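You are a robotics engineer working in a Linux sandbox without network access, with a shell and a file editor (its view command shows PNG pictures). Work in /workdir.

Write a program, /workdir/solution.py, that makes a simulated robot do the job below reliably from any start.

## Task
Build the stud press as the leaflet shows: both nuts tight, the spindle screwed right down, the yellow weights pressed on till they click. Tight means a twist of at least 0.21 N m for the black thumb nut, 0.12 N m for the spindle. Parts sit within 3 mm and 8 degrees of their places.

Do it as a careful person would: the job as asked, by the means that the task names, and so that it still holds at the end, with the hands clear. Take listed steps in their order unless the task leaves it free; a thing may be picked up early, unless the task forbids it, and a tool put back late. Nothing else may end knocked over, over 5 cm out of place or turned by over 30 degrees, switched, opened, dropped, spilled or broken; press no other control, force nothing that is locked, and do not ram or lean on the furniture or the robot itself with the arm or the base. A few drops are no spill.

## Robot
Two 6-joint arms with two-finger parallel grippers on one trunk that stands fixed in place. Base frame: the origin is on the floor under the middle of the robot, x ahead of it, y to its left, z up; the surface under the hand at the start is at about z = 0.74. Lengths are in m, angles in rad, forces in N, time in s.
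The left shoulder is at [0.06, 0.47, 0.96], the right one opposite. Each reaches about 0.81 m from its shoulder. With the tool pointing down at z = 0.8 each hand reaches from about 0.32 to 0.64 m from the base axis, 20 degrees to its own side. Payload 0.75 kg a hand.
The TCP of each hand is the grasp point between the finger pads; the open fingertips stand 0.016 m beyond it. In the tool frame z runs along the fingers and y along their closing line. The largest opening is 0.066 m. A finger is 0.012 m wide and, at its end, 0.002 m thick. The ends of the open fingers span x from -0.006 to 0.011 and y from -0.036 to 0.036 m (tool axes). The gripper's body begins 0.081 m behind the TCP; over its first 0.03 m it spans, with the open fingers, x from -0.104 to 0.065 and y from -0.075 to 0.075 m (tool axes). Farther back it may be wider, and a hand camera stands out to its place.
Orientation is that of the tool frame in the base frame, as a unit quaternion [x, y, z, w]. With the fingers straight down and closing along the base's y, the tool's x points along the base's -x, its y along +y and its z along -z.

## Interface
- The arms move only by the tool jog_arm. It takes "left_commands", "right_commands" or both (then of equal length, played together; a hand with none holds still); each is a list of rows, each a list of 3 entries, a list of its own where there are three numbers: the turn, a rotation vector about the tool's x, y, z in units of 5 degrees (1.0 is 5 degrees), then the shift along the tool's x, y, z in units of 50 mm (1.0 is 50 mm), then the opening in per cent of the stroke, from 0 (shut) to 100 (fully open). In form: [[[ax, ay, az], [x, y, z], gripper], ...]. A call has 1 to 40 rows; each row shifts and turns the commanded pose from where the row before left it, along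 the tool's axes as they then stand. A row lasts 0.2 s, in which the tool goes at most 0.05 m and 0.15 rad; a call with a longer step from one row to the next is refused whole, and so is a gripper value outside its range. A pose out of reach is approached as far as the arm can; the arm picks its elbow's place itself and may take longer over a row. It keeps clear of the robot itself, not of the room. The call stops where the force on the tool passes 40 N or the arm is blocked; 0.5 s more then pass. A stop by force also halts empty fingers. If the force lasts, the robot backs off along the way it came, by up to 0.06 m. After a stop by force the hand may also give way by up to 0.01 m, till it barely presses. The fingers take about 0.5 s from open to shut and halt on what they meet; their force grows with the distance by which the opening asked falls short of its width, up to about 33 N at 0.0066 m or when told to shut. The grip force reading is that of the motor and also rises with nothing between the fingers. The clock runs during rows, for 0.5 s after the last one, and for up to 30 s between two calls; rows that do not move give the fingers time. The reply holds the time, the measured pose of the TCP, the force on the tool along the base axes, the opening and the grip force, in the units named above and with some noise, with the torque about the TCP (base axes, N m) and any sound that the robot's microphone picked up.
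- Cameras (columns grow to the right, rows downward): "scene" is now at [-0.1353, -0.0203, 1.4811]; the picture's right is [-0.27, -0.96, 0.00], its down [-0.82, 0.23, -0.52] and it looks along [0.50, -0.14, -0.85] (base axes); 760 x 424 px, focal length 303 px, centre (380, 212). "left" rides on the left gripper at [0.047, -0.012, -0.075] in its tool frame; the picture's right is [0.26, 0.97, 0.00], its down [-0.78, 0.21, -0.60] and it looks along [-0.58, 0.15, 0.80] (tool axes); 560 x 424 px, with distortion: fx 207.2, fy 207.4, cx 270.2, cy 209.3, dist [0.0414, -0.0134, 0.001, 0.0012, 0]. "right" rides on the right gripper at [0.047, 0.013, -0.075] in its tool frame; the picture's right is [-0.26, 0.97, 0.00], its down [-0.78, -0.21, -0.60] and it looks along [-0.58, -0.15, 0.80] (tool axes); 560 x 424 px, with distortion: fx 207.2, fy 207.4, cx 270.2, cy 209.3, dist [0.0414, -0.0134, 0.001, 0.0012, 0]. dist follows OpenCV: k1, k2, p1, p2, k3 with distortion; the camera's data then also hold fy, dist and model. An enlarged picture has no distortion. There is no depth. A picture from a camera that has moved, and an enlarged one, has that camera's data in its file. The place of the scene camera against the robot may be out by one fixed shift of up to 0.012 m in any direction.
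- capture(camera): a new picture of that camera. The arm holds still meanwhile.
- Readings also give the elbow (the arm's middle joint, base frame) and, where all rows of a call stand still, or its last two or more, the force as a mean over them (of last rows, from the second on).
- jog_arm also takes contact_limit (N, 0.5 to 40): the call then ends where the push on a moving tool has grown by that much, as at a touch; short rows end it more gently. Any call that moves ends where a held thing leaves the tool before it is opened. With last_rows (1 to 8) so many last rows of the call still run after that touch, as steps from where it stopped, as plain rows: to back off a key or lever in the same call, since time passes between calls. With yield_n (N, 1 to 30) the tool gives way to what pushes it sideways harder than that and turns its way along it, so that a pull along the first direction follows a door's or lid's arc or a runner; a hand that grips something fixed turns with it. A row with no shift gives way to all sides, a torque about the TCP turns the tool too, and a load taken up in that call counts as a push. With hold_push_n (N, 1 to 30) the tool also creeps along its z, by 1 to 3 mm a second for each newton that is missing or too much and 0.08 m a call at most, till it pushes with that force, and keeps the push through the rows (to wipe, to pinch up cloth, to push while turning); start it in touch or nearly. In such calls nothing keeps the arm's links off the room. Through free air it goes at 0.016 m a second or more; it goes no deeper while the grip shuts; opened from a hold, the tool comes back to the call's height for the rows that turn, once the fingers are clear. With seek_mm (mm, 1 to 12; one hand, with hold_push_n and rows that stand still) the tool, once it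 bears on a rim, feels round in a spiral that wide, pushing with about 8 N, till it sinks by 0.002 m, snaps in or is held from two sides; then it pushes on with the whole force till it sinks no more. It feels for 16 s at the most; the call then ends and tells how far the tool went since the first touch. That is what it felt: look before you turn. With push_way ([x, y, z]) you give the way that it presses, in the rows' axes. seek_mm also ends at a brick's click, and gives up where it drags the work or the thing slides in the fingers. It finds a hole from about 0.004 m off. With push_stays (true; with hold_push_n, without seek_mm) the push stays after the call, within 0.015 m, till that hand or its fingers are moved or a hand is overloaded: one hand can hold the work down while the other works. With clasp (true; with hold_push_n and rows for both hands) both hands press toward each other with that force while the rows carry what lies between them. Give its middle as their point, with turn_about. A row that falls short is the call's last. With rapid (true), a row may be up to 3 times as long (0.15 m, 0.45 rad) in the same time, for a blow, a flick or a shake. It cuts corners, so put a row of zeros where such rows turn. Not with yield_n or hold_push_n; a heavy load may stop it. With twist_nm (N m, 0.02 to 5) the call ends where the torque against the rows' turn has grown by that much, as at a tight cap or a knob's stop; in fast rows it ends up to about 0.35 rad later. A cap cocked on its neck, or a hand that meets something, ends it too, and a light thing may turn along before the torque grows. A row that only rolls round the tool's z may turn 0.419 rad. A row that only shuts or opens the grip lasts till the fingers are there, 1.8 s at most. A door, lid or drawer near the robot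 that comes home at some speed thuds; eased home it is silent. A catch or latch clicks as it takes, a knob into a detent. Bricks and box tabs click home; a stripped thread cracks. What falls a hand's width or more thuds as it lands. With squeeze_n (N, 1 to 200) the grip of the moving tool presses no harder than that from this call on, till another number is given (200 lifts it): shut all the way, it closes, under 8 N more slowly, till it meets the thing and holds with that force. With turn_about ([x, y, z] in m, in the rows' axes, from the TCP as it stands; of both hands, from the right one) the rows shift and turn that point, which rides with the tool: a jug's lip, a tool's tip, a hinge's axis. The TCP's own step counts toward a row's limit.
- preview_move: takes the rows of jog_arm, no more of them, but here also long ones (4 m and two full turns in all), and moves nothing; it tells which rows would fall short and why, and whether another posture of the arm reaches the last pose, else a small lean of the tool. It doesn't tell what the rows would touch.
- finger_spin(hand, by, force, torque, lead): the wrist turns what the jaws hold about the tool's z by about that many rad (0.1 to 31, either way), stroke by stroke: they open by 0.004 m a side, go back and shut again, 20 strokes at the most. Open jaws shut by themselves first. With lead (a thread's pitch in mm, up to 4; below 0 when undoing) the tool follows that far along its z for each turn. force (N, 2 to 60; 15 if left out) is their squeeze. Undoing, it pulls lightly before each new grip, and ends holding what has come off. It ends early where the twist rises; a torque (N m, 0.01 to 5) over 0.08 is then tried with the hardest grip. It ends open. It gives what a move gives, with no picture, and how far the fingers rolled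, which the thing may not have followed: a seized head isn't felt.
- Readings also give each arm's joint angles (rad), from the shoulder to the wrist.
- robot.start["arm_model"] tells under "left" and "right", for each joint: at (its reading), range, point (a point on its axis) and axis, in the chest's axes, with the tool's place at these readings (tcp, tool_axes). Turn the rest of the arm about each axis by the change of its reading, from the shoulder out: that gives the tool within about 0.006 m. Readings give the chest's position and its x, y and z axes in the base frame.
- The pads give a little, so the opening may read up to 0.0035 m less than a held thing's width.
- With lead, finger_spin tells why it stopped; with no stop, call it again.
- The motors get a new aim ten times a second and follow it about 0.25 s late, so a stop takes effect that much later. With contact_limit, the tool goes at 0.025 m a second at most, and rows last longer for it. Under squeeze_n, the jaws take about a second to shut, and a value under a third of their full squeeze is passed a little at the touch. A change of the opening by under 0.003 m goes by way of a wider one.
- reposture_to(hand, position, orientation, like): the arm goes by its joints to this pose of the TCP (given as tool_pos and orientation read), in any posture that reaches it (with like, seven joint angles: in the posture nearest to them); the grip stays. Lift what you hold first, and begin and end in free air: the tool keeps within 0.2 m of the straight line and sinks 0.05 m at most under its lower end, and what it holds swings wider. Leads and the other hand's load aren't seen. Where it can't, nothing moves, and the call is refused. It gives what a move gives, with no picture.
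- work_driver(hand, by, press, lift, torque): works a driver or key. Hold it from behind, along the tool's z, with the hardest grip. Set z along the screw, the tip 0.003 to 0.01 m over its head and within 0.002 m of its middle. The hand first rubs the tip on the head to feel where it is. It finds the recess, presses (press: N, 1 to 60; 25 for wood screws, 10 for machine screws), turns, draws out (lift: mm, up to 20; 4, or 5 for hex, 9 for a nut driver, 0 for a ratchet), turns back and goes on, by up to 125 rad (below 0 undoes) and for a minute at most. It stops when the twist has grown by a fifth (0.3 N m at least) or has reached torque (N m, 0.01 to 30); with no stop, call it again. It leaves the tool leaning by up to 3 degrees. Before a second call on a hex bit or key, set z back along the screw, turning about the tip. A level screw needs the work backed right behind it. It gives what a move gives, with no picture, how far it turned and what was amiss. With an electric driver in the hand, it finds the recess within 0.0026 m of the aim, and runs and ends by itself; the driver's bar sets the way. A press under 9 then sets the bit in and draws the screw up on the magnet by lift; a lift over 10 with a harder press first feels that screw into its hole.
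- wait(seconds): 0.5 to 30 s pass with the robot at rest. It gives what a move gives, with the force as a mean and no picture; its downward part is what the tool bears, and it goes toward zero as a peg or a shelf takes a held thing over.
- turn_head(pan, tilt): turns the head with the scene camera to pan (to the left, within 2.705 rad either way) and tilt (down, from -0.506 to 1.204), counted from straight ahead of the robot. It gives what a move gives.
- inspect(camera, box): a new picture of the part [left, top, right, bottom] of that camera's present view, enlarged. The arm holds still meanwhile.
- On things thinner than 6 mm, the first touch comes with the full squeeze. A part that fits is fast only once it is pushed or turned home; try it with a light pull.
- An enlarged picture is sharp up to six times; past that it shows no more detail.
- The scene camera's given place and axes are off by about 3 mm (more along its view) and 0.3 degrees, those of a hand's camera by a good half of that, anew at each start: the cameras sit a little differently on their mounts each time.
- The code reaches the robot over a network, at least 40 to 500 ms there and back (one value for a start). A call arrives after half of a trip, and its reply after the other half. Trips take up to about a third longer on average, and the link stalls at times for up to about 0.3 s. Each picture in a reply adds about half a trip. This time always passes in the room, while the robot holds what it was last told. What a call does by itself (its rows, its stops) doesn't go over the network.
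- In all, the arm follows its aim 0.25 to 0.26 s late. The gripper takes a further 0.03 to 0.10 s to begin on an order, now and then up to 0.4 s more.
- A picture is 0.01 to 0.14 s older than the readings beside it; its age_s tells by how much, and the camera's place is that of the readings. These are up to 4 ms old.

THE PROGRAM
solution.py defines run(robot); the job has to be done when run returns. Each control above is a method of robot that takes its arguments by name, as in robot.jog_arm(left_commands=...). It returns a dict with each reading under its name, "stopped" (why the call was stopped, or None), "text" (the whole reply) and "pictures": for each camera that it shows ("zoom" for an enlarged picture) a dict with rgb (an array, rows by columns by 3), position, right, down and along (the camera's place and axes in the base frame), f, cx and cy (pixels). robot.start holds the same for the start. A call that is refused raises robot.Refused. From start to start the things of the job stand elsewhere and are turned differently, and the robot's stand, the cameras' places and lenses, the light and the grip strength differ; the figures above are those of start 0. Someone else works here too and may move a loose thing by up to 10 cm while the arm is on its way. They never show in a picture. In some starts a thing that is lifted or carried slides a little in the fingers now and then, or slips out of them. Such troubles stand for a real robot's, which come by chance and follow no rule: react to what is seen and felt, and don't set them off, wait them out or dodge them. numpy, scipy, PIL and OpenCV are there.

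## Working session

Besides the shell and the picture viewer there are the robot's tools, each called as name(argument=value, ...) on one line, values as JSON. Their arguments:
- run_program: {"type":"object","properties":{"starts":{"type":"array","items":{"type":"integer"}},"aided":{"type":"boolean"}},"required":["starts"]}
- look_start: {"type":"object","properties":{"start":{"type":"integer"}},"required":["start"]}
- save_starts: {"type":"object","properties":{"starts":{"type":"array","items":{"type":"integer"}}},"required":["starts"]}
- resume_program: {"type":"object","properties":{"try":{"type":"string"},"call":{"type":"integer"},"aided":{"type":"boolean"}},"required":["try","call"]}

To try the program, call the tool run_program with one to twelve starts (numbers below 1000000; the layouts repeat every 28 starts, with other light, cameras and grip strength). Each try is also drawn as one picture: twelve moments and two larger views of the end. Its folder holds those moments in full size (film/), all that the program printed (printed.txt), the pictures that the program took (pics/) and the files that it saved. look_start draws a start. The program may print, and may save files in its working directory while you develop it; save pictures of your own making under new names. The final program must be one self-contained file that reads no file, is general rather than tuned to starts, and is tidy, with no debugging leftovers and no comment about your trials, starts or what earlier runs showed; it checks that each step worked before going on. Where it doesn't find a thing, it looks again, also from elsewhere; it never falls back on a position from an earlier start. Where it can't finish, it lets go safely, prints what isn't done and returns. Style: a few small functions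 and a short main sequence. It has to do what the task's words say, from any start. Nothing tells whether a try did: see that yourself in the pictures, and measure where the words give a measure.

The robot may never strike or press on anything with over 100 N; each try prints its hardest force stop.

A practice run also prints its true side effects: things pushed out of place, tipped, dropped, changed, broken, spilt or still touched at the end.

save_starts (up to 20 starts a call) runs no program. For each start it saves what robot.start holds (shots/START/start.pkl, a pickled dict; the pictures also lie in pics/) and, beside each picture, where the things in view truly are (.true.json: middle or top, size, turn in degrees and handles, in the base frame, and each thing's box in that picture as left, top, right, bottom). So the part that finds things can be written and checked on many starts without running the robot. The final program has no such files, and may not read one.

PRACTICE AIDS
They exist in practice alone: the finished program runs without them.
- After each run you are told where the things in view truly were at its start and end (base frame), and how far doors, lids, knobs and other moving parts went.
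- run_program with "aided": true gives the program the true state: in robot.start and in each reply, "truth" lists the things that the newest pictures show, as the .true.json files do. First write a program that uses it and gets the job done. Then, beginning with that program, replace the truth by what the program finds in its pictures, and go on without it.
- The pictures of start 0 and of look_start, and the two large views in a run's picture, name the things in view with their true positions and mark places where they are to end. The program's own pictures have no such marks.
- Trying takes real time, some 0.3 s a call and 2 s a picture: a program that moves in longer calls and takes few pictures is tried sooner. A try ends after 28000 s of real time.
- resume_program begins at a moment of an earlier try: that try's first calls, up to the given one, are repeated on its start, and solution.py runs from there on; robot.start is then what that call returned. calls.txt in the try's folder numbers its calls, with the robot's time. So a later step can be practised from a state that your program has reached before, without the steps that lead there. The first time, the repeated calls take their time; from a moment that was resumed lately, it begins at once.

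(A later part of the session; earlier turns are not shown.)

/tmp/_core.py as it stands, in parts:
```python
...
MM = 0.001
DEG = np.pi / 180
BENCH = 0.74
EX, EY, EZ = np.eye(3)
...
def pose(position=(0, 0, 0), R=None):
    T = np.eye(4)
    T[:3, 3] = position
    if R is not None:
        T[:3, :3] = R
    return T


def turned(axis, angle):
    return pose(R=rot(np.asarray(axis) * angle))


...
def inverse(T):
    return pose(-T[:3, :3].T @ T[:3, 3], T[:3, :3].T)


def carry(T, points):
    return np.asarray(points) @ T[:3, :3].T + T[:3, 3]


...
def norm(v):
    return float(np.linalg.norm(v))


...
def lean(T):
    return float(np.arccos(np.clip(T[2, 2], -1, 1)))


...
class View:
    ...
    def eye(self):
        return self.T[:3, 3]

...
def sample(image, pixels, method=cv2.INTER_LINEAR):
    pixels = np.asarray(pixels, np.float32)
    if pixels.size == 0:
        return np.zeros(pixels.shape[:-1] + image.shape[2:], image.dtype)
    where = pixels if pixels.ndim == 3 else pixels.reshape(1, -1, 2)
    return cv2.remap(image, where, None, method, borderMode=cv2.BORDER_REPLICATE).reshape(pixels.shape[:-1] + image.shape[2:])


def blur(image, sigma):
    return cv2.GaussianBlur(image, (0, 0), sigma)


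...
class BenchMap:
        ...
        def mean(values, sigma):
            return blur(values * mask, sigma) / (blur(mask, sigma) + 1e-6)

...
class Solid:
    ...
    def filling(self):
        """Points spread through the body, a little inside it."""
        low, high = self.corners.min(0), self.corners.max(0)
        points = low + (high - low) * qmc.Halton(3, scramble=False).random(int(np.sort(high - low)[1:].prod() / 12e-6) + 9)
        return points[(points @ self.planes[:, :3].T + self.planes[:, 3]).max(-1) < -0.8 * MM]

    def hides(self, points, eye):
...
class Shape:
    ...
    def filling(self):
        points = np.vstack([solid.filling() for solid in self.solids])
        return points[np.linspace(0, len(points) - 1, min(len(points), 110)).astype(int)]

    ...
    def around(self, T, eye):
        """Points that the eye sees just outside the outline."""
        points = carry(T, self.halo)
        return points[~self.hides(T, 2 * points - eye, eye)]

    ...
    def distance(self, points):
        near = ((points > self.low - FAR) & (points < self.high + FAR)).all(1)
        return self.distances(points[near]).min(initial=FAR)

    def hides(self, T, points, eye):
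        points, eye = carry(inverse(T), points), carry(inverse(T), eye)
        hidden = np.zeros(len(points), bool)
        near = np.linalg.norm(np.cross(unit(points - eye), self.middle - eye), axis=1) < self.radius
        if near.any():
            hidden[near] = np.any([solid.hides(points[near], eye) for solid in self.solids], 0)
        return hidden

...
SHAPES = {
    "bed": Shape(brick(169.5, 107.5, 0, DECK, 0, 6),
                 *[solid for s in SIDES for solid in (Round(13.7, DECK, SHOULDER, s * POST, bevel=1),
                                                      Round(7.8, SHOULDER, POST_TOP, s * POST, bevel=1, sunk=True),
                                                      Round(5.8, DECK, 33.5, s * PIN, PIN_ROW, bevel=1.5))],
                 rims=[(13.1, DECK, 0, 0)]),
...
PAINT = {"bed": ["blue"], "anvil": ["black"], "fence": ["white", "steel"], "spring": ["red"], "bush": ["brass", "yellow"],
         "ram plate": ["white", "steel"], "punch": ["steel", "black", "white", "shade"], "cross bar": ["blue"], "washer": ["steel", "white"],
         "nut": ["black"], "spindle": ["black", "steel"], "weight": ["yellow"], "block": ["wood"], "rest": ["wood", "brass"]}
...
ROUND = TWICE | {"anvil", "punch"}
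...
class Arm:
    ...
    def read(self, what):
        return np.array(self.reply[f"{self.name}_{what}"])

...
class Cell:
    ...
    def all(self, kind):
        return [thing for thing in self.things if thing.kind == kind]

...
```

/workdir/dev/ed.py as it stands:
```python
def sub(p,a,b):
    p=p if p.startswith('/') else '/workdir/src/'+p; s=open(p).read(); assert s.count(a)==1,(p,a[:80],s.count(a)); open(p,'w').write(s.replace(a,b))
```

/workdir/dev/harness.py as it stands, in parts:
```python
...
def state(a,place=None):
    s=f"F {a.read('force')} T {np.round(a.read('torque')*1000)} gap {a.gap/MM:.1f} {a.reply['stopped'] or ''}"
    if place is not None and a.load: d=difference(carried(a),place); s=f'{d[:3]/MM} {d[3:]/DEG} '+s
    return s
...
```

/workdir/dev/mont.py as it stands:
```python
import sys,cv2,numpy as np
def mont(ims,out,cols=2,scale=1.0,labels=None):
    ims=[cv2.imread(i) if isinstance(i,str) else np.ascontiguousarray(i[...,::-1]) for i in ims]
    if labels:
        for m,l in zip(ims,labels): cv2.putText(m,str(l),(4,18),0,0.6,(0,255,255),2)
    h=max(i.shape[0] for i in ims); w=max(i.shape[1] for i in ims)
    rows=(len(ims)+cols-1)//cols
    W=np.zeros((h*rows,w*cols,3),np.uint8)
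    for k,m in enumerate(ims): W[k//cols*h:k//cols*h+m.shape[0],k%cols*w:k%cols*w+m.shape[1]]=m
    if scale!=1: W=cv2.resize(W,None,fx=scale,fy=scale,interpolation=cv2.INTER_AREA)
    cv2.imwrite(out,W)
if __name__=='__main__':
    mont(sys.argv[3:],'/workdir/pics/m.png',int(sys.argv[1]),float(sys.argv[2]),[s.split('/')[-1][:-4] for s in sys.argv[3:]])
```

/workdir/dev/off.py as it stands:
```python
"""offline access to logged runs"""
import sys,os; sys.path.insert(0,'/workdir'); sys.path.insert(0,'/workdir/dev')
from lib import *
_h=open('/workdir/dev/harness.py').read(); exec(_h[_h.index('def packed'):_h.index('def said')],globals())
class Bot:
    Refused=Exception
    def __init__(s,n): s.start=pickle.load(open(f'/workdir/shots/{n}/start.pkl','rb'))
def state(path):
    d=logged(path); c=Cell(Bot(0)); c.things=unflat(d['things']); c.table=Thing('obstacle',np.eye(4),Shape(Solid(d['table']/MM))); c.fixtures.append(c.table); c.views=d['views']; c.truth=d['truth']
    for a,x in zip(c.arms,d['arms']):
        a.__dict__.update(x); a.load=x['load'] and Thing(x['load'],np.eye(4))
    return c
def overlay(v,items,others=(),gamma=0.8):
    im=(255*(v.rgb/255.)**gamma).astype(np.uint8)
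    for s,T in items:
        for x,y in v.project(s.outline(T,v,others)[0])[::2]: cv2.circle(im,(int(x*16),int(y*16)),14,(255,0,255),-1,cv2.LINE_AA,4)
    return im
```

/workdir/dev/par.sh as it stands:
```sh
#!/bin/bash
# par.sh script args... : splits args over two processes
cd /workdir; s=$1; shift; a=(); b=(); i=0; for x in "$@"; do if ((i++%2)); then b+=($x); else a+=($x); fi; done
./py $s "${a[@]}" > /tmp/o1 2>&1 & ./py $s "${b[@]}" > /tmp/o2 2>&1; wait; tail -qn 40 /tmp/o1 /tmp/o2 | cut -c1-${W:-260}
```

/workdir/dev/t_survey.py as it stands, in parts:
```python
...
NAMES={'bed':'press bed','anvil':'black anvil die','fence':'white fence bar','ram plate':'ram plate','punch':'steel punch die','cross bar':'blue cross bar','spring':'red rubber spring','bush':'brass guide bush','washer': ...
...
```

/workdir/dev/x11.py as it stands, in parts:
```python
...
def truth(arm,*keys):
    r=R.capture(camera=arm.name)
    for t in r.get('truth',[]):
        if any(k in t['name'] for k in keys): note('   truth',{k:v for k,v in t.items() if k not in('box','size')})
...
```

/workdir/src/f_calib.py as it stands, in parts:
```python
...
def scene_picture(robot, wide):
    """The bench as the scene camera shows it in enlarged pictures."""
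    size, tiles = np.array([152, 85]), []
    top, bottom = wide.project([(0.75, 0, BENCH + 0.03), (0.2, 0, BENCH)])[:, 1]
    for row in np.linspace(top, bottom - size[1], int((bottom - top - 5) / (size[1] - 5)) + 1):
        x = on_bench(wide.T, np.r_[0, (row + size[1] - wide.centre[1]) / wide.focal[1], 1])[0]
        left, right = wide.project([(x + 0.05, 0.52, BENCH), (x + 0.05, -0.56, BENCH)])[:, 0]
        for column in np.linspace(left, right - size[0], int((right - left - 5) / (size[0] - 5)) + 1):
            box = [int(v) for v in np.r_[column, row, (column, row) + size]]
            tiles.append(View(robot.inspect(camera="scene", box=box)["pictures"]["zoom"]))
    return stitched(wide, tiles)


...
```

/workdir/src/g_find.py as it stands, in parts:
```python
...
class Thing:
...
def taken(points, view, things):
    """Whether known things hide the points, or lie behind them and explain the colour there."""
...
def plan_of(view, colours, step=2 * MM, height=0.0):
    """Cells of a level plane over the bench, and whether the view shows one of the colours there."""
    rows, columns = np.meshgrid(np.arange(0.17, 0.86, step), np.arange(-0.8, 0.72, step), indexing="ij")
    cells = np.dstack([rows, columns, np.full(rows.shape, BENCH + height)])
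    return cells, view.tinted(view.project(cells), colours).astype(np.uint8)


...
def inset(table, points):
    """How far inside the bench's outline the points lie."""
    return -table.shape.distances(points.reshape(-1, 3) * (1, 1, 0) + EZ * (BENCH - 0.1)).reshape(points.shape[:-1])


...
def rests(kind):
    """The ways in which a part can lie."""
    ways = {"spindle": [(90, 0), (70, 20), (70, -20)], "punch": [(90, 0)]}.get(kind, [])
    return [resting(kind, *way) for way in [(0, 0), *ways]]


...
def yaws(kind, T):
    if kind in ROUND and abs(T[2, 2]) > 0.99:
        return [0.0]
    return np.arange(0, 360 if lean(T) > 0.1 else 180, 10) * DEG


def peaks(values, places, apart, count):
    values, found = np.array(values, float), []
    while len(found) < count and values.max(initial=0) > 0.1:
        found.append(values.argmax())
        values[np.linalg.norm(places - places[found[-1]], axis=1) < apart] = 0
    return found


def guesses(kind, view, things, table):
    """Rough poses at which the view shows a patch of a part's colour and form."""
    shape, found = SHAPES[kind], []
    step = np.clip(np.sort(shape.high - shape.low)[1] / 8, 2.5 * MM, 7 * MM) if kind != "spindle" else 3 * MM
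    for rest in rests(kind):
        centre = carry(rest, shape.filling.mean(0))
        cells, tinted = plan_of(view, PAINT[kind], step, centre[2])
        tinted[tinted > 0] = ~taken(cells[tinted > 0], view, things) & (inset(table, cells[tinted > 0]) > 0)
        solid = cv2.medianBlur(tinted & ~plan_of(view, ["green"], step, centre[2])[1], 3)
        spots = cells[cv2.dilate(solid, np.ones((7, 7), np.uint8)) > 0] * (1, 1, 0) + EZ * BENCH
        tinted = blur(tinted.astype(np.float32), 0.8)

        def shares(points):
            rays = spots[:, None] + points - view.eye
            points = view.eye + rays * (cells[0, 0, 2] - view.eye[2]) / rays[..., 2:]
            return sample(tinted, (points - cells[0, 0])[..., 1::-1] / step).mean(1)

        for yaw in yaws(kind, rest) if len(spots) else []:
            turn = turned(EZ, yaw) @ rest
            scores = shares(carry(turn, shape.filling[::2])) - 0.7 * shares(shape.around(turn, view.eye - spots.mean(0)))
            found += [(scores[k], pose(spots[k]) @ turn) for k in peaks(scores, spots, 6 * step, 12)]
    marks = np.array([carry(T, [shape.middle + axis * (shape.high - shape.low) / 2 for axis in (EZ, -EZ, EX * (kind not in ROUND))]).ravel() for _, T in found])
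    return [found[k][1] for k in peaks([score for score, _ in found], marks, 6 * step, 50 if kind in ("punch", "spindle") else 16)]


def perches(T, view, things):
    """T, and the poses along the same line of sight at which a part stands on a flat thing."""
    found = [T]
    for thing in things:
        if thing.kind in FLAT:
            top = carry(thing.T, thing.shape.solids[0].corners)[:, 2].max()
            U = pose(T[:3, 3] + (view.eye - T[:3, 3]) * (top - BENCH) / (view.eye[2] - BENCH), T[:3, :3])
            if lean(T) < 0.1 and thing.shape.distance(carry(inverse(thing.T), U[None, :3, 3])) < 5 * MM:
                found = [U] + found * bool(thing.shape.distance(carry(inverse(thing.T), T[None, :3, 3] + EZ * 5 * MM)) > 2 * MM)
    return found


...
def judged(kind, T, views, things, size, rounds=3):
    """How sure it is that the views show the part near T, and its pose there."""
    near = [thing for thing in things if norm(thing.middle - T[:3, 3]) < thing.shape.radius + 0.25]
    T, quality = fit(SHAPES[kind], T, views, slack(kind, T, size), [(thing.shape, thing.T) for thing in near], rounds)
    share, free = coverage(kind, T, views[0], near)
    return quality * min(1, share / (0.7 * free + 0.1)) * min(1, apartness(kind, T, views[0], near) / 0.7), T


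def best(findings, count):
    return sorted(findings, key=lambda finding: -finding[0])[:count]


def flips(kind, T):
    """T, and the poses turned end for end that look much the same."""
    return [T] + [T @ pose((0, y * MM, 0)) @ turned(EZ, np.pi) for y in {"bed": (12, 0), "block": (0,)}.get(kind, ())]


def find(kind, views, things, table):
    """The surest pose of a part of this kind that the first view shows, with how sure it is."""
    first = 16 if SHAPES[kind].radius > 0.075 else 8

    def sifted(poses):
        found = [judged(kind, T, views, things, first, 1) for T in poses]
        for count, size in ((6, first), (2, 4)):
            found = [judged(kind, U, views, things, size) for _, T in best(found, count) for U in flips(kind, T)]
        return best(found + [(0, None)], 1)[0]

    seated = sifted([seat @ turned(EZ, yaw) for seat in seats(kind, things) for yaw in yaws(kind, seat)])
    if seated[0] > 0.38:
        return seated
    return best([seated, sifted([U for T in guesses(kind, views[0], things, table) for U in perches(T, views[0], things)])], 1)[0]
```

View /workdir/pics/m.png

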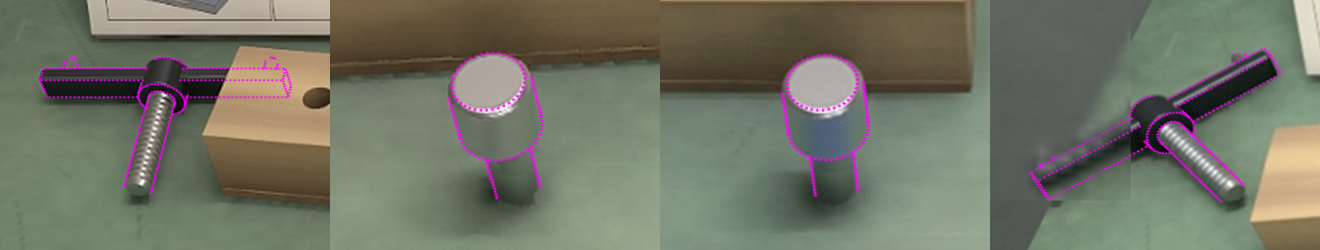

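```bash
cd /workdir; cat > /tmp/e.py <<'E'
from ed import sub
import re
p='/workdir/src/g_find.py'; s=open(p).read()
a=s.index('def guesses('); b=s.index('def perches(')
s=s[:a]+'''def guesses(kind, rest, view, things, table):
    """Rough poses at which the view shows a patch of the colour and form of a part that lies so."""
    shape, found = SHAPES[kind], []
    step = np.clip(np.sort(shape.high - shape.low)[1] / 8, 2.5 * MM, 7 * MM) if kind != "spindle" else 3 * MM
    height = carry(rest, shape.filling.mean(0))[2]
    cells, tinted = plan_of(view, PAINT[kind], step, height)
    tinted[tinted > 0] = ~taken(cells[tinted > 0], view, things) & (inset(table, cells[tinted > 0]) > 0)
    plain = tinted & ~plan_of(view, ["green", "shade"] if "shade" in PAINT[kind] else ["green"], step, height)[1]
    spots = cells[cv2.dilate(cv2.medianBlur(plain, 3), np.ones((7, 7), np.uint8)) > 0] * (1, 1, 0) + EZ * BENCH
    hidden = cv2.dilate(cv2.medianBlur(plain, 3), np.ones((int(2 * shape.radius / step),) * 2, np.uint8)) > 0
    hidden[hidden] = np.any([thing.shape.hides(thing.T, cells[hidden], view.eye) & (thing.kind in SHAPES) for thing in things], 0)
    inner, outer = blur(np.float32((tinted + plain) / 2 + 0.4 * hidden), 0.8), blur(np.float32(plain), 0.8)

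    def shares(image, points):
        rays = spots[:, None] + points - view.eye
        points = view.eye + rays * (BENCH + height - view.eye[2]) / rays[..., 2:]
        return sample(image, (points - cells[0, 0])[..., 1::-1] / step).mean(1)

    for yaw in yaws(kind, rest) if len(spots) else []:
        turn = turned(EZ, yaw) @ rest
        scores = shares(inner, carry(turn, shape.filling[::2])) - 0.7 * shares(outer, shape.around(turn, view.eye - spots.mean(0)))
        found += [(scores[k], pose(spots[k]) @ turn) for k in peaks(scores, spots, 6 * step, 16)]
    ends = [shape.middle + axis * (shape.high - shape.low) / 2 for axis in (EZ, -EZ, EX * (kind not in ROUND))]
    marks = np.array([carry(T, ends).ravel() for _, T in found])
    return [found[k][1] for k in peaks([score for score, _ in found], marks, 6 * step, 30 if lean(rest) > 1 else 16)]


'''+s[b:]
s=s.replace('''    return best([seated, sifted([U for T in guesses(kind, views[0], things, table) for U in perches(T, views[0], things)])], 1)[0]''','''    rough = [T for rest in rests(kind) for T in guesses(kind, rest, views[0], things, table)]
    return best([seated, sifted([U for T in rough for U in perches(T, views[0], things)])], 1)[0]''')
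open(p,'w').write(s)
sub('f_calib.py','(x + 0.05, 0.52, BENCH)','(x + 0.05, 0.6, BENCH)')
E
./py /tmp/e.py; W=300 dev/par.sh dev/t_survey.py 029_start{0,1,2,3,4,5,6,7} 8 9 10 11 12 13
```

```text
029_start0 |bed 59 |blo 47 [2] |cro 53 |ram 50 |res 58 |spr 44 43 |wei 39 34 |fen 40 [2] |anv 39 |nut 48 47 |bus 48 50 |was 44 40 |spi 43 |pun 40 [1] 20s
029_start2 |bed 55 |blo 50 [2] |cro 55 |ram 53 |res 60 |spr 50 45 |wei 44 42 |fen 59 [1] |anv 41 |nut 51 50 |bus 55 51 |was 48 47 |spi 51 |pun 48 [0] 19s
029_start4 |bed 44 |blo 52 [2] |cro 49 |ram 50 |res 62 |spr 45 32 |wei 40 26 |fen 34 [4] |anv 35 |nut 45 44 |bus 49 47 |was 44 42 |spi 29 |pun 45 [5] 18s
029_start6 |bed 46 |blo 41 [2] |cro 50 |ram 49 |res 56 |spr 44 39 |wei 38 37 |fen 43 [2] |anv 34 |nut 52 50 |bus 47 38 |was 46 41 |spi 38 |pun 41 [2] 20s
8 |bed 62 |blo 59 [2] |cro 63 |ram 69 |res 66 |spr 55 53 |wei 55 51 |fen 65 [3] |anv 59 |nut 59 58 |bus 54 54 |was 58 56 |spi 50 |pun 48 [3] 23s
10 |bed 57 |blo 58 [2] |cro 58 |ram 64 |res 57 |spr 54 45 |wei 53 52 |fen 58 [2] |anv 48 |nut 54 51 |bus 56 52 |was 47 47 |spi 44 |pun 48 [3] 20s
12 |bed 59 |blo 56 [2] |cro 67 |ram 69 |res 54 |spr 54 53 |wei 57 53 |fen 53 [2] |anv 60 |nut 67 65 |bus 66 55 |was 68 57 |spi 44 |pun 42 [2] 19s
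029_start1 |bed 59 |blo 60 [2] |cro 59 |ram 68 |res 50 |spr 52 50 |wei 46 43 |fen 58 [3] |anv 55 |nut 64 54 |bus 57 54 |was 58 55 |spi 30!970 |pun 51 [4] 19s
029_start3 |bed 58 |blo 55 [2] |cro 60 |ram 60 |res 50 |spr 55 52 |wei 49 46 |fen 69 [2] |anv 55 |nut 58 56 |bus 57 50 |was 60 55 |spi 52 |pun 48 [1] 21s
029_start5 |bed 61 |blo 60 [2] |cro 59 |ram 63 |res 63 |spr 53 52 |wei 62 57 |fen 64 [0] |anv 65 |nut 65 64 |bus 55 55 |was 57 50 |spi 54 |pun 52 [1] 23s
029_start7 |bed 58 |blo 56 [2] |cro 54 |ram 65 |res 57 |spr 46 42 |wei 43 42 |fen 73 [1] |anv 49 |nut 58 50 |bus 57 50 |was 64 63 |spi 19!59 |pun 42!198 [3] 20s
9 |bed 50 |blo 55 [2] |cro 63 |ram 60 |res 67 |spr 58 54 |wei 68 57 |fen 58 [3] |anv 52 |nut 54 51 |bus 51 50 |was 51 50 |spi 43 |pun 45 [3] 18s
11 |bed 47 |blo 54 [2] |cro 59 |ram 53 |res 75 |spr 62 62 |wei 62 57 |fen 70 [2] |anv 64 |nut 58 52 |bus 63 55 |was 67 63 |spi 51 |pun 55 [3] 20s
13 |bed 60 |blo 50 [2] |cro 60 |ram 65 |res 66 |spr 48 48 |wei 50 48 |fen 60 [4] |anv 52 |nut 53 52 |bus 59 51 |was 56 56 |spi 54 |pun 39 [3] 14s
```

```bash
cd /workdir; cat > /tmp/a.py <<'E'
from lib import *
ims=[cv2.imread(f'pics/f029_start{s}.png')[...,::-1] for s in (1,7)]
mont([cv2.resize(i,None,fx=0.62,fy=0.62,interpolation=cv2.INTER_AREA) for i in ims],'pics/m.png',1)
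E
./py /tmp/a.py; grep -h -i -E 'spindle|punch' runs/029_start7/log.txt | head -12 | cut -c1-150;  grep -h -i -E 'spindle' runs/029_start1/log.txt | head -6 | cut -c1-150
```

```text
[  42     69]     find spindle  0.27 (array([532.8, 472.5, 751.2]), 118)
[  42     69] > look_round spindle [bed@[424, -105, 740] block@[504, 160, 740] obstacle@[0, 0, 0]]
[  44     96]     find spindle hand 0.32 (array([513.7, 337.7, 748.1]), 99)
[  47    102]     find spindle hand 0.36 (array([556.8, 401.1, 739.4]), 12)
[ 126    192]     find spindle  0.25 (array([588.8, 472.8, 750.3]), 118)
[ 126    192] > look_round spindle [block@[504, 160, 740] ram plate@[290, 241, 740] rest@[278, -331, 740]]
[ 128    211]     find spindle hand 0.27 (array([564.4, 404.3, 739.7]), 16)
[ 131    217]     find spindle hand 0.33 (array([563. , 421.7, 741.6]), 9)
[ 134    224]     find spindle hand 0.16 (array([450.5, 325.8, 744.4]), 79)
[ 138    236]     find spindle hand 0.24 (array([ 629.4, -677.6,  744.9]), 69)
[ 141    241]     find spindle hand 0.17 (array([ 786.9, -274.9,  743.5]), 70)
[ 144    248]     find spindle hand 0.27 (array([ 644.5, -798.1,  750.3]), 103)
[  42     81]     find spindle  0.30 (array([ 142.8, -369.2,  749.8]), 65)
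[  42     81] > look_round spindle [bed@[464, 151, 740] block@[480, 376, 740] obstacle@[0, 0, 0]]
[  44    111]     find spindle hand 0.16 (array([479.1, 670.1, 749.1]), 92)
[  47    119]     find spindle hand 0.49 (array([681.4, 117.2, 740.3]), 3)
[ 187    334]     find spindle  0.29 (array([ 142.6, -369.3,  750.2]), 65)
[ 187    334] > look_round spindle [block@[480, 376, 740] cross bar@[383, 353, 740] ram plate@[299, 326, 740]]
```

View /workdir/pics/m.png

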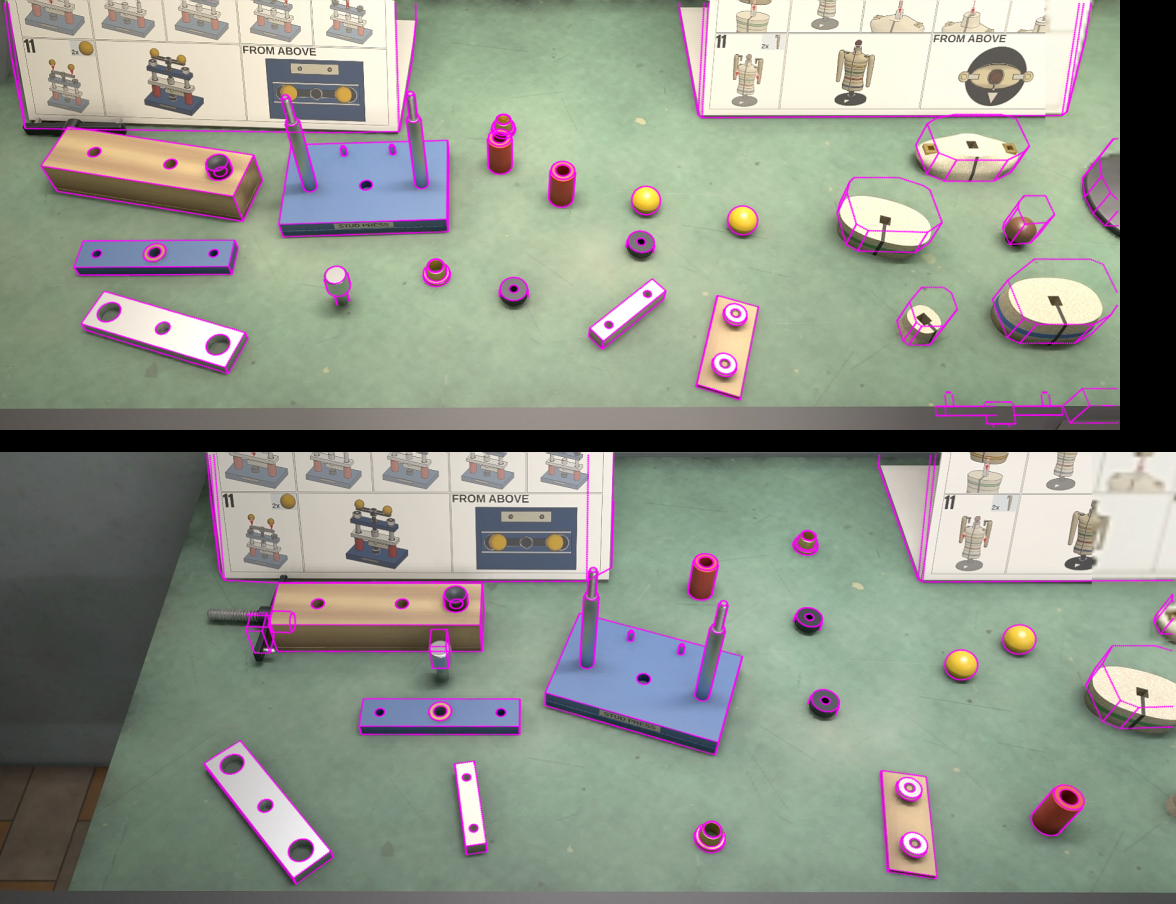

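```bash
cd /workdir; cat > /tmp/e.py <<'E'
from ed import sub
sub('g_find.py','''def find(kind, views, things, table):
    """The surest pose of a part of this kind that the first view shows, with how sure it is."""
    first = 16 if SHAPES[kind].radius > 0.075 else 8

    def sifted(poses):
        found = [judged(kind, T, views, things, first, 1) for T in poses]
        for count, size in ((6, first), (2, 4)):
            found = [judged(kind, U, views, things, size) for _, T in best(found, count) for U in flips(kind, T)]
        return best(found + [(0, None)], 1)[0]
''','''def possible(kind, T, view, things, table):
    """Whether a part at T is on the bench, near enough to be made out, and not inside a large thing."""
    middle = carry(T, SHAPES[kind].middle)
    return (inset(table, middle[None])[0] > -0.02 and norm(middle - view.eye) < view.focal[0] / 600
            and all(thing.shape.distance(carry(inverse(thing.T) @ T, SHAPES[kind].skin)) > -8 * MM
                    for thing in things if thing.kind in ("block", "bed")))


def find(kind, views, things, table):
    """The surest pose of a part of this kind that the first view shows, with how sure it is."""
    first = 16 if SHAPES[kind].radius > 0.075 else 8

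    def sifted(poses, allowed=lambda T: True):
        found = [judged(kind, T, views, things, first, 1) for T in poses]
        for count, size in ((8, first), (3, 4)):
            found = best([finding for finding in found if allowed(finding[1])], count)
            found = [judged(kind, U, views, things, size) for _, T in found for U in flips(kind, T)]
        return best(found + [(0, None)], 1)[0]
''')
sub('g_find.py','''    return best([seated, sifted([U for T in rough for U in perches(T, views[0], things)])], 1)[0]''','''    rough = [U for T in rough for U in perches(T, views[0], things)]
    return best([seated, sifted(rough, lambda T: possible(kind, T, views[0], things, table))], 1)[0]''')
sub('g_find.py','''    spots = cells[cv2.dilate(cv2.medianBlur(plain, 3), np.ones((7, 7), np.uint8)) > 0] * (1, 1, 0) + EZ * BENCH
    hidden = cv2.dilate(cv2.medianBlur(plain, 3), np.ones((int(2 * shape.radius / step),) * 2, np.uint8)) > 0
''','''    solid = cv2.medianBlur(plain, 3) & (np.linalg.norm(cells - view.eye, axis=-1) < view.focal[0] / 600)
    spots = cells[cv2.dilate(solid, np.ones((7, 7), np.uint8)) > 0] * (1, 1, 0) + EZ * BENCH
    hidden = cv2.dilate(solid, np.ones((int(2 * shape.radius / step),) * 2, np.uint8)) > 0
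''')
sub('g_find.py','''def possible(kind, T, view, things, table):
    """Whether a part at T is on the bench, near enough to be made out, and not inside a large thing."""
    middle = carry(T, SHAPES[kind].middle)
    return (inset(table, middle[None])[0] > -0.02 and norm(middle - view.eye) < view.focal[0] / 600
''','''def possible(kind, T, things, table):
    """Whether a part at T is on the bench and not inside a large thing."""
    return (inset(table, carry(T, SHAPES[kind].middle[None]))[0] > -0.02
''')
sub('g_find.py','possible(kind, T, views[0], things, table)','possible(kind, T, things, table)')
E
./py /tmp/e.py; cat > dev/t_hand.py <<'E'
from t_survey import *
np.set_printoptions(precision=0,suppress=True,linewidth=190)
ims=[]
for p in sys.argv[1:]:
    c=state(p); kind=glob.glob('runs/'+p+'*')[0].split('look_')[1][:-4]; v=c.views[0]; t0=time.time()
    q,T=find(kind,[v],c.things,c.table); tr=[np.array(t['centre'])/MM for t in c.truth.get(NAMES[kind],[])]
    print(p,kind,'eye',v.eye/MM,'%.2f'%q,None if T is None else (carry(T,SHAPES[kind].middle)/MM,round(lean(T)/DEG)),tr,'%.0fs'%(time.time()-t0))
    ims.append(cv2.resize(overlay(v,[(SHAPES[kind],T)] if T is not None else []),None,fx=0.7,fy=0.7,interpolation=cv2.INTER_AREA))
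mont(ims,'pics/m.png',4)
E
ls runs/029_start{0,1,4,7}/s*look_spindle* | cut -c6-22 | awk -F/ '{if (n[$1]++<3) print}' | tr '\n' ' '; ./py dev/t_hand.py 029_start1/s0044 029_start1/s0047 029_start7/s0044 029_start7/s0047 029_start7/s0128 029_start7/s0131 029_start0/s0084 $(ls runs/029_start4/s*look_spindle* | cut -c6-21 | head -1) 2>&1 | tail
```

```text
029_start0/s0084_ 029_start0/s0174_ 029_start0/s0294_ 029_start1/s0044_ 029_start1/s0047_ 029_start1/s0189_ 029_start4/s0076_ 029_start4/s0079_ 029_start4/s0150_ 029_start7/s0044_ 029_start7/s0047_ 029_start7/s0128_ 029_start1/s0044 spindle eye [480. 347. 963.] 0.18 (array([425., 607., 756.]), 75) [array([526., 487., 751.])] 4s
029_start1/s0047 spindle eye [478. 147. 970.] 0.25 (array([707., 139., 753.]), 88) [array([526., 487., 751.])] 3s
029_start7/s0044 spindle eye [485. 347. 960.] 0.40 (array([511., 304., 759.]), 70) [array([521., 301., 751.])] 3s
029_start7/s0047 spindle eye [479. 144. 965.] 0.36 (array([517., 301., 750.]), 91) [array([521., 301., 751.])] 3s
029_start7/s0128 spindle eye [488. 344. 963.] 0.35 (array([516., 301., 758.]), 72) [array([521., 301., 751.])] 3s
029_start7/s0131 spindle eye [481. 146. 967.] 0.22 (array([552., 382., 781.]), 0) [array([521., 301., 751.])] 3s
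029_start0/s0084 spindle eye [487. 351. 963.] 0.43 (array([495., 355., 750.]), 83) [array([505., 350., 751.])] 4s
029_start4/s0076 spindle eye [484. 349. 963.] 0.17 (array([558., 618., 747.]), 94) [array([557., 540., 751.])] 3s
```

View /workdir/pics/m.png

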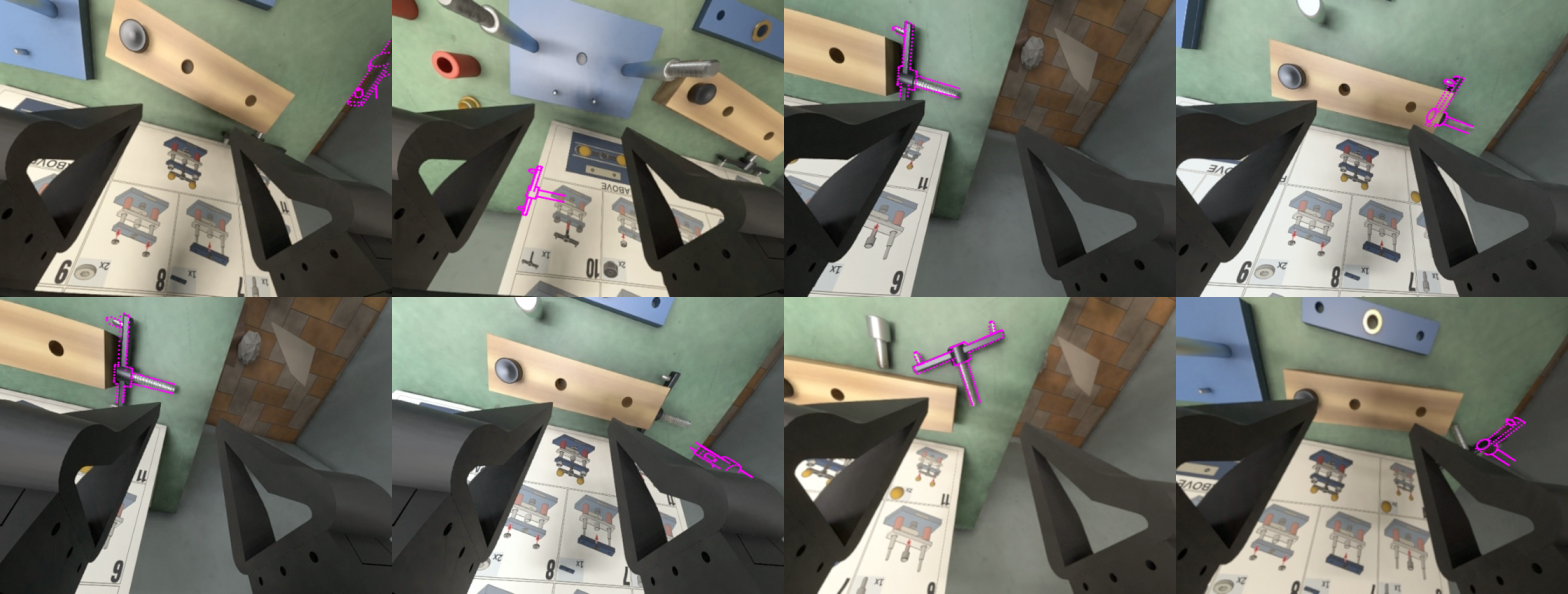

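```bash
cd /workdir; cat runs/029_start*/log.txt | grep -E '^\[.*\] +(measure|check_load|sight) ' | sed -E 's/^\[[^]]*\] +//; s/ \[.* q / /' | awk '{q=$NF; $NF=""; a[$0]=a[$0]" "q} END{for(k in a){n=split(a[k],v," "); asort(v); print k, n, v[1], v[int(n/10)+1], v[int(n/2)+1], v[n]}}' 2>/dev/null | sort | head -30; grep -h -E 'slipped|left the|thud' runs/029_start*/log.txt | head -5 | cut -c1-200; grep -E 'fence|TROUBLE' runs/029_start6/log.txt | cut -c1-150 | head -14
```

```text
check_load anvil  9 0.52 0.52 0.56 0.58
check_load bush  8 0.44 0.44 0.48 0.53
check_load cross bar  31 0.49 0.59 0.63 0.65
check_load fence  11 0.55 0.59 0.60 0.70
check_load nut  2 0.48 0.48 0.50 0.50
check_load punch  1 0.39 0.39 0.39 0.39
check_load ram plate  8 0.52 0.52 0.58 0.65
check_load spring  6 0.63 0.63 0.65 0.67
check_load weight  2 0.42 0.42 0.56 0.56
measure anvil  24 0.26 0.45 0.55 0.69
measure bed  226 0.32 0.46 0.54 0.62
measure bush  22 0.42 0.43 0.50 0.58
measure cross bar  27 0.21 0.44 0.51 0.61
measure fence  26 0.49 0.55 0.61 0.75
measure nut  5 0.43 0.43 0.48 0.56
measure punch  5 0.26 0.26 0.41 0.48
measure ram plate  17 0.57 0.59 0.66 0.82
measure spring  18 0.41 0.48 0.52 0.63
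measure weight  5 0.44 0.44 0.60 0.67
sight bed  36 0.26 0.37 0.57 0.60
sight ram plate  1 0.29 0.29 0.29 0.29
[ 138    214]    ! right right joints allow a turn about the tool's z of: [4.363, -1.571] | stopped in row 29 (right hand): the held thing left the tool; the commanded pose is now the measured one F [
[  42     71]     find fence  0.35 (array([659.1, -85.9, 740. ]), 0)
[ 202    310] > do_step step1:fence
[ 202    310] > shift [fence@[659, -86, 740]] [[R hold0~0w18 0.2578] [L hold0~0w18 0.2699] [R hold7~0w18 0.3296]]
[ 202    310] > pick R fence@[659, -86, 740] hold-45~7w18
[ 206    326]     measure fence [658.9 -85.2 740. ] lean 0.0 d [-0.1  0.7  0. ] [ 0.   0.  -0.2] q 0.53
[ 206    326] TROUBLE pick Trouble("the fence can't be taken as planned")
[ 218    337] > do_step step1:fence
[ 218    337] > shift [fence@[659, -85, 740]] [[R hold0~0w18 0.2578] [L hold0~0w18 0.2699] [R hold7~0w18 0.3296]]
[ 248    371] > shift [fence@[659, -85, 740]] [[R hold0~0w18 0.2578] [L hold0~0w18 0.2699] [R hold7~0w18 0.3295]]
[ 248    371] > pick R fence@[659, -85, 740] hold-45~7w18
[ 251    377]     measure fence [658.3 -86.  740. ] lean 0.0 d [-0.6 -0.8  0. ] [0. 0. 0.] q 0.58
[ 251    377] TROUBLE pick Trouble("the right hand can't reach there")
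[ 263    388] > do_step step1:fence
[ 263    388] > shift [fence@[658, -86, 740]] [[R hold0~0w18 0.2577] [L hold0~0w18 0.2699] [R hold7~0w18 0.3295]]
```

```bash
cd /workdir; grep -B6 -A8 'left the tool' runs/029_start*/log.txt | cut -c10-190 | head -24; grep -n -A25 'step1:fence' runs/029_start6/log.txt | tail -22 | cut -c1-150
```

```text
start6/log.txt-[ 116    178] > set_down L [] [bed@[462, 44, 740] bed@[447, 39, 740] bed@[432, 31, 740]]
start6/log.txt-[ 118    178]     check_load ram plate [352.6  61.  784.4] lean 0.4 d [ 0.  -0.1 -0.3] [ 0.1  0.  -0. ] q 0.56
start6/log.txt-[ 121    181]     check_load ram plate [302.2 200.1 772.8] lean 0.4 d [0.  0.1 0.1] [0.1 0.  0.1] q 0.59
start6/log.txt-[ 128    188]     measure ram plate [299.1 204.8 740. ] lean 0.0 d [-0.1 -0.3  0. ] [0. 0. 0.] q 0.70
start6/log.txt-[ 128    188] > tow R 0.115
start6/log.txt-[ 132    200]     measure bed [461.6  44.  740. ] lean 0.0 d [-0.4  0.2  0. ] [ 0.   0.  -0.2] q 0.49
start6/log.txt:[ 138    214]    ! right right joints allow a turn about the tool's z of: [4.363, -1.571] | stopped in row 29 (right hand): the held thing left the tool; the commande
start6/log.txt-[ 141    218] > survey
start6/log.txt-[ 148    224]   bed bed@[371, -2, 740] -134 lacks [] clutter 7
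start6/log.txt-[ 148    224] > tow R 0.09
start6/log.txt-[ 151    235]     measure bed [371.6  -1.1 740. ] lean 0.0 d [0.2 0.5 0. ] [0.  0.  0.2] q 0.62
start6/log.txt-[ 163    260] > survey
start6/log.txt-[ 170    266]   bed bed@[319, 21, 740] -170 lacks [] clutter 7
start6/log.txt-[ 170    266] > pick L anvil@[522, 207, 771] hold0~0w24
start6/log.txt-[ 173    281]     measure anvil [523.  207.1 771. ] lean 0.0 d [0.9 0.  0. ] [0. 0. 0.] q 0.54
90-[ 266    401] TROUBLE pick Trouble("the fence isn't where it was")
91-[ 266    401] > clear_hands
92-[ 272    413] > survey
93-[ 278    413]     find fence  0.14 (array([ 442.7, -493.7,  740. ]), 0)
94-[ 278    413] > look_round fence [block@[519, 287, 740] cross bar@[407, 265, 740] rest@[420, -273, 740]]
95-[ 280    424]     find fence hand 0.00 None
96-[ 282    426]     find fence hand 0.00 None
97-[ 284    430]     find fence hand 0.00 None
98-[ 285    435] TROUBLE look_round Trouble('the right arm finds no way there')
99-[ 285    435] > clear_hands
100-[ 287    437] > survey
101-[ 293    437]     find fence  0.14 (array([ 442.7, -493.8,  740. ]), 0)
102-[ 293    437] > look_round fence [block@[519, 287, 740] cross bar@[407, 265, 740] rest@[420, -273, 740]]
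103-[ 295    447]     find fence hand 0.00 None
104-[ 297    450]     find fence hand 0.08 (array([601.7,   9.3, 740. ]), 0)
105-[ 299    454]     find fence hand 0.00 None
106-[ 300    458] TROUBLE look_round Trouble('the right arm finds no way there')
107-[ 300    458] > clear_hands
108-[ 302    460] > survey
109-[ 308    460]     find fence  0.14 (array([ 442.7, -493.8,  740. ]), 0)
110-[ 308    460] > look_round fence [block@[519, 287, 740] cross bar@[407, 265, 740] rest@[420, -273, 740]]
111-[ 310    470]     find fence hand 0.00 None
```

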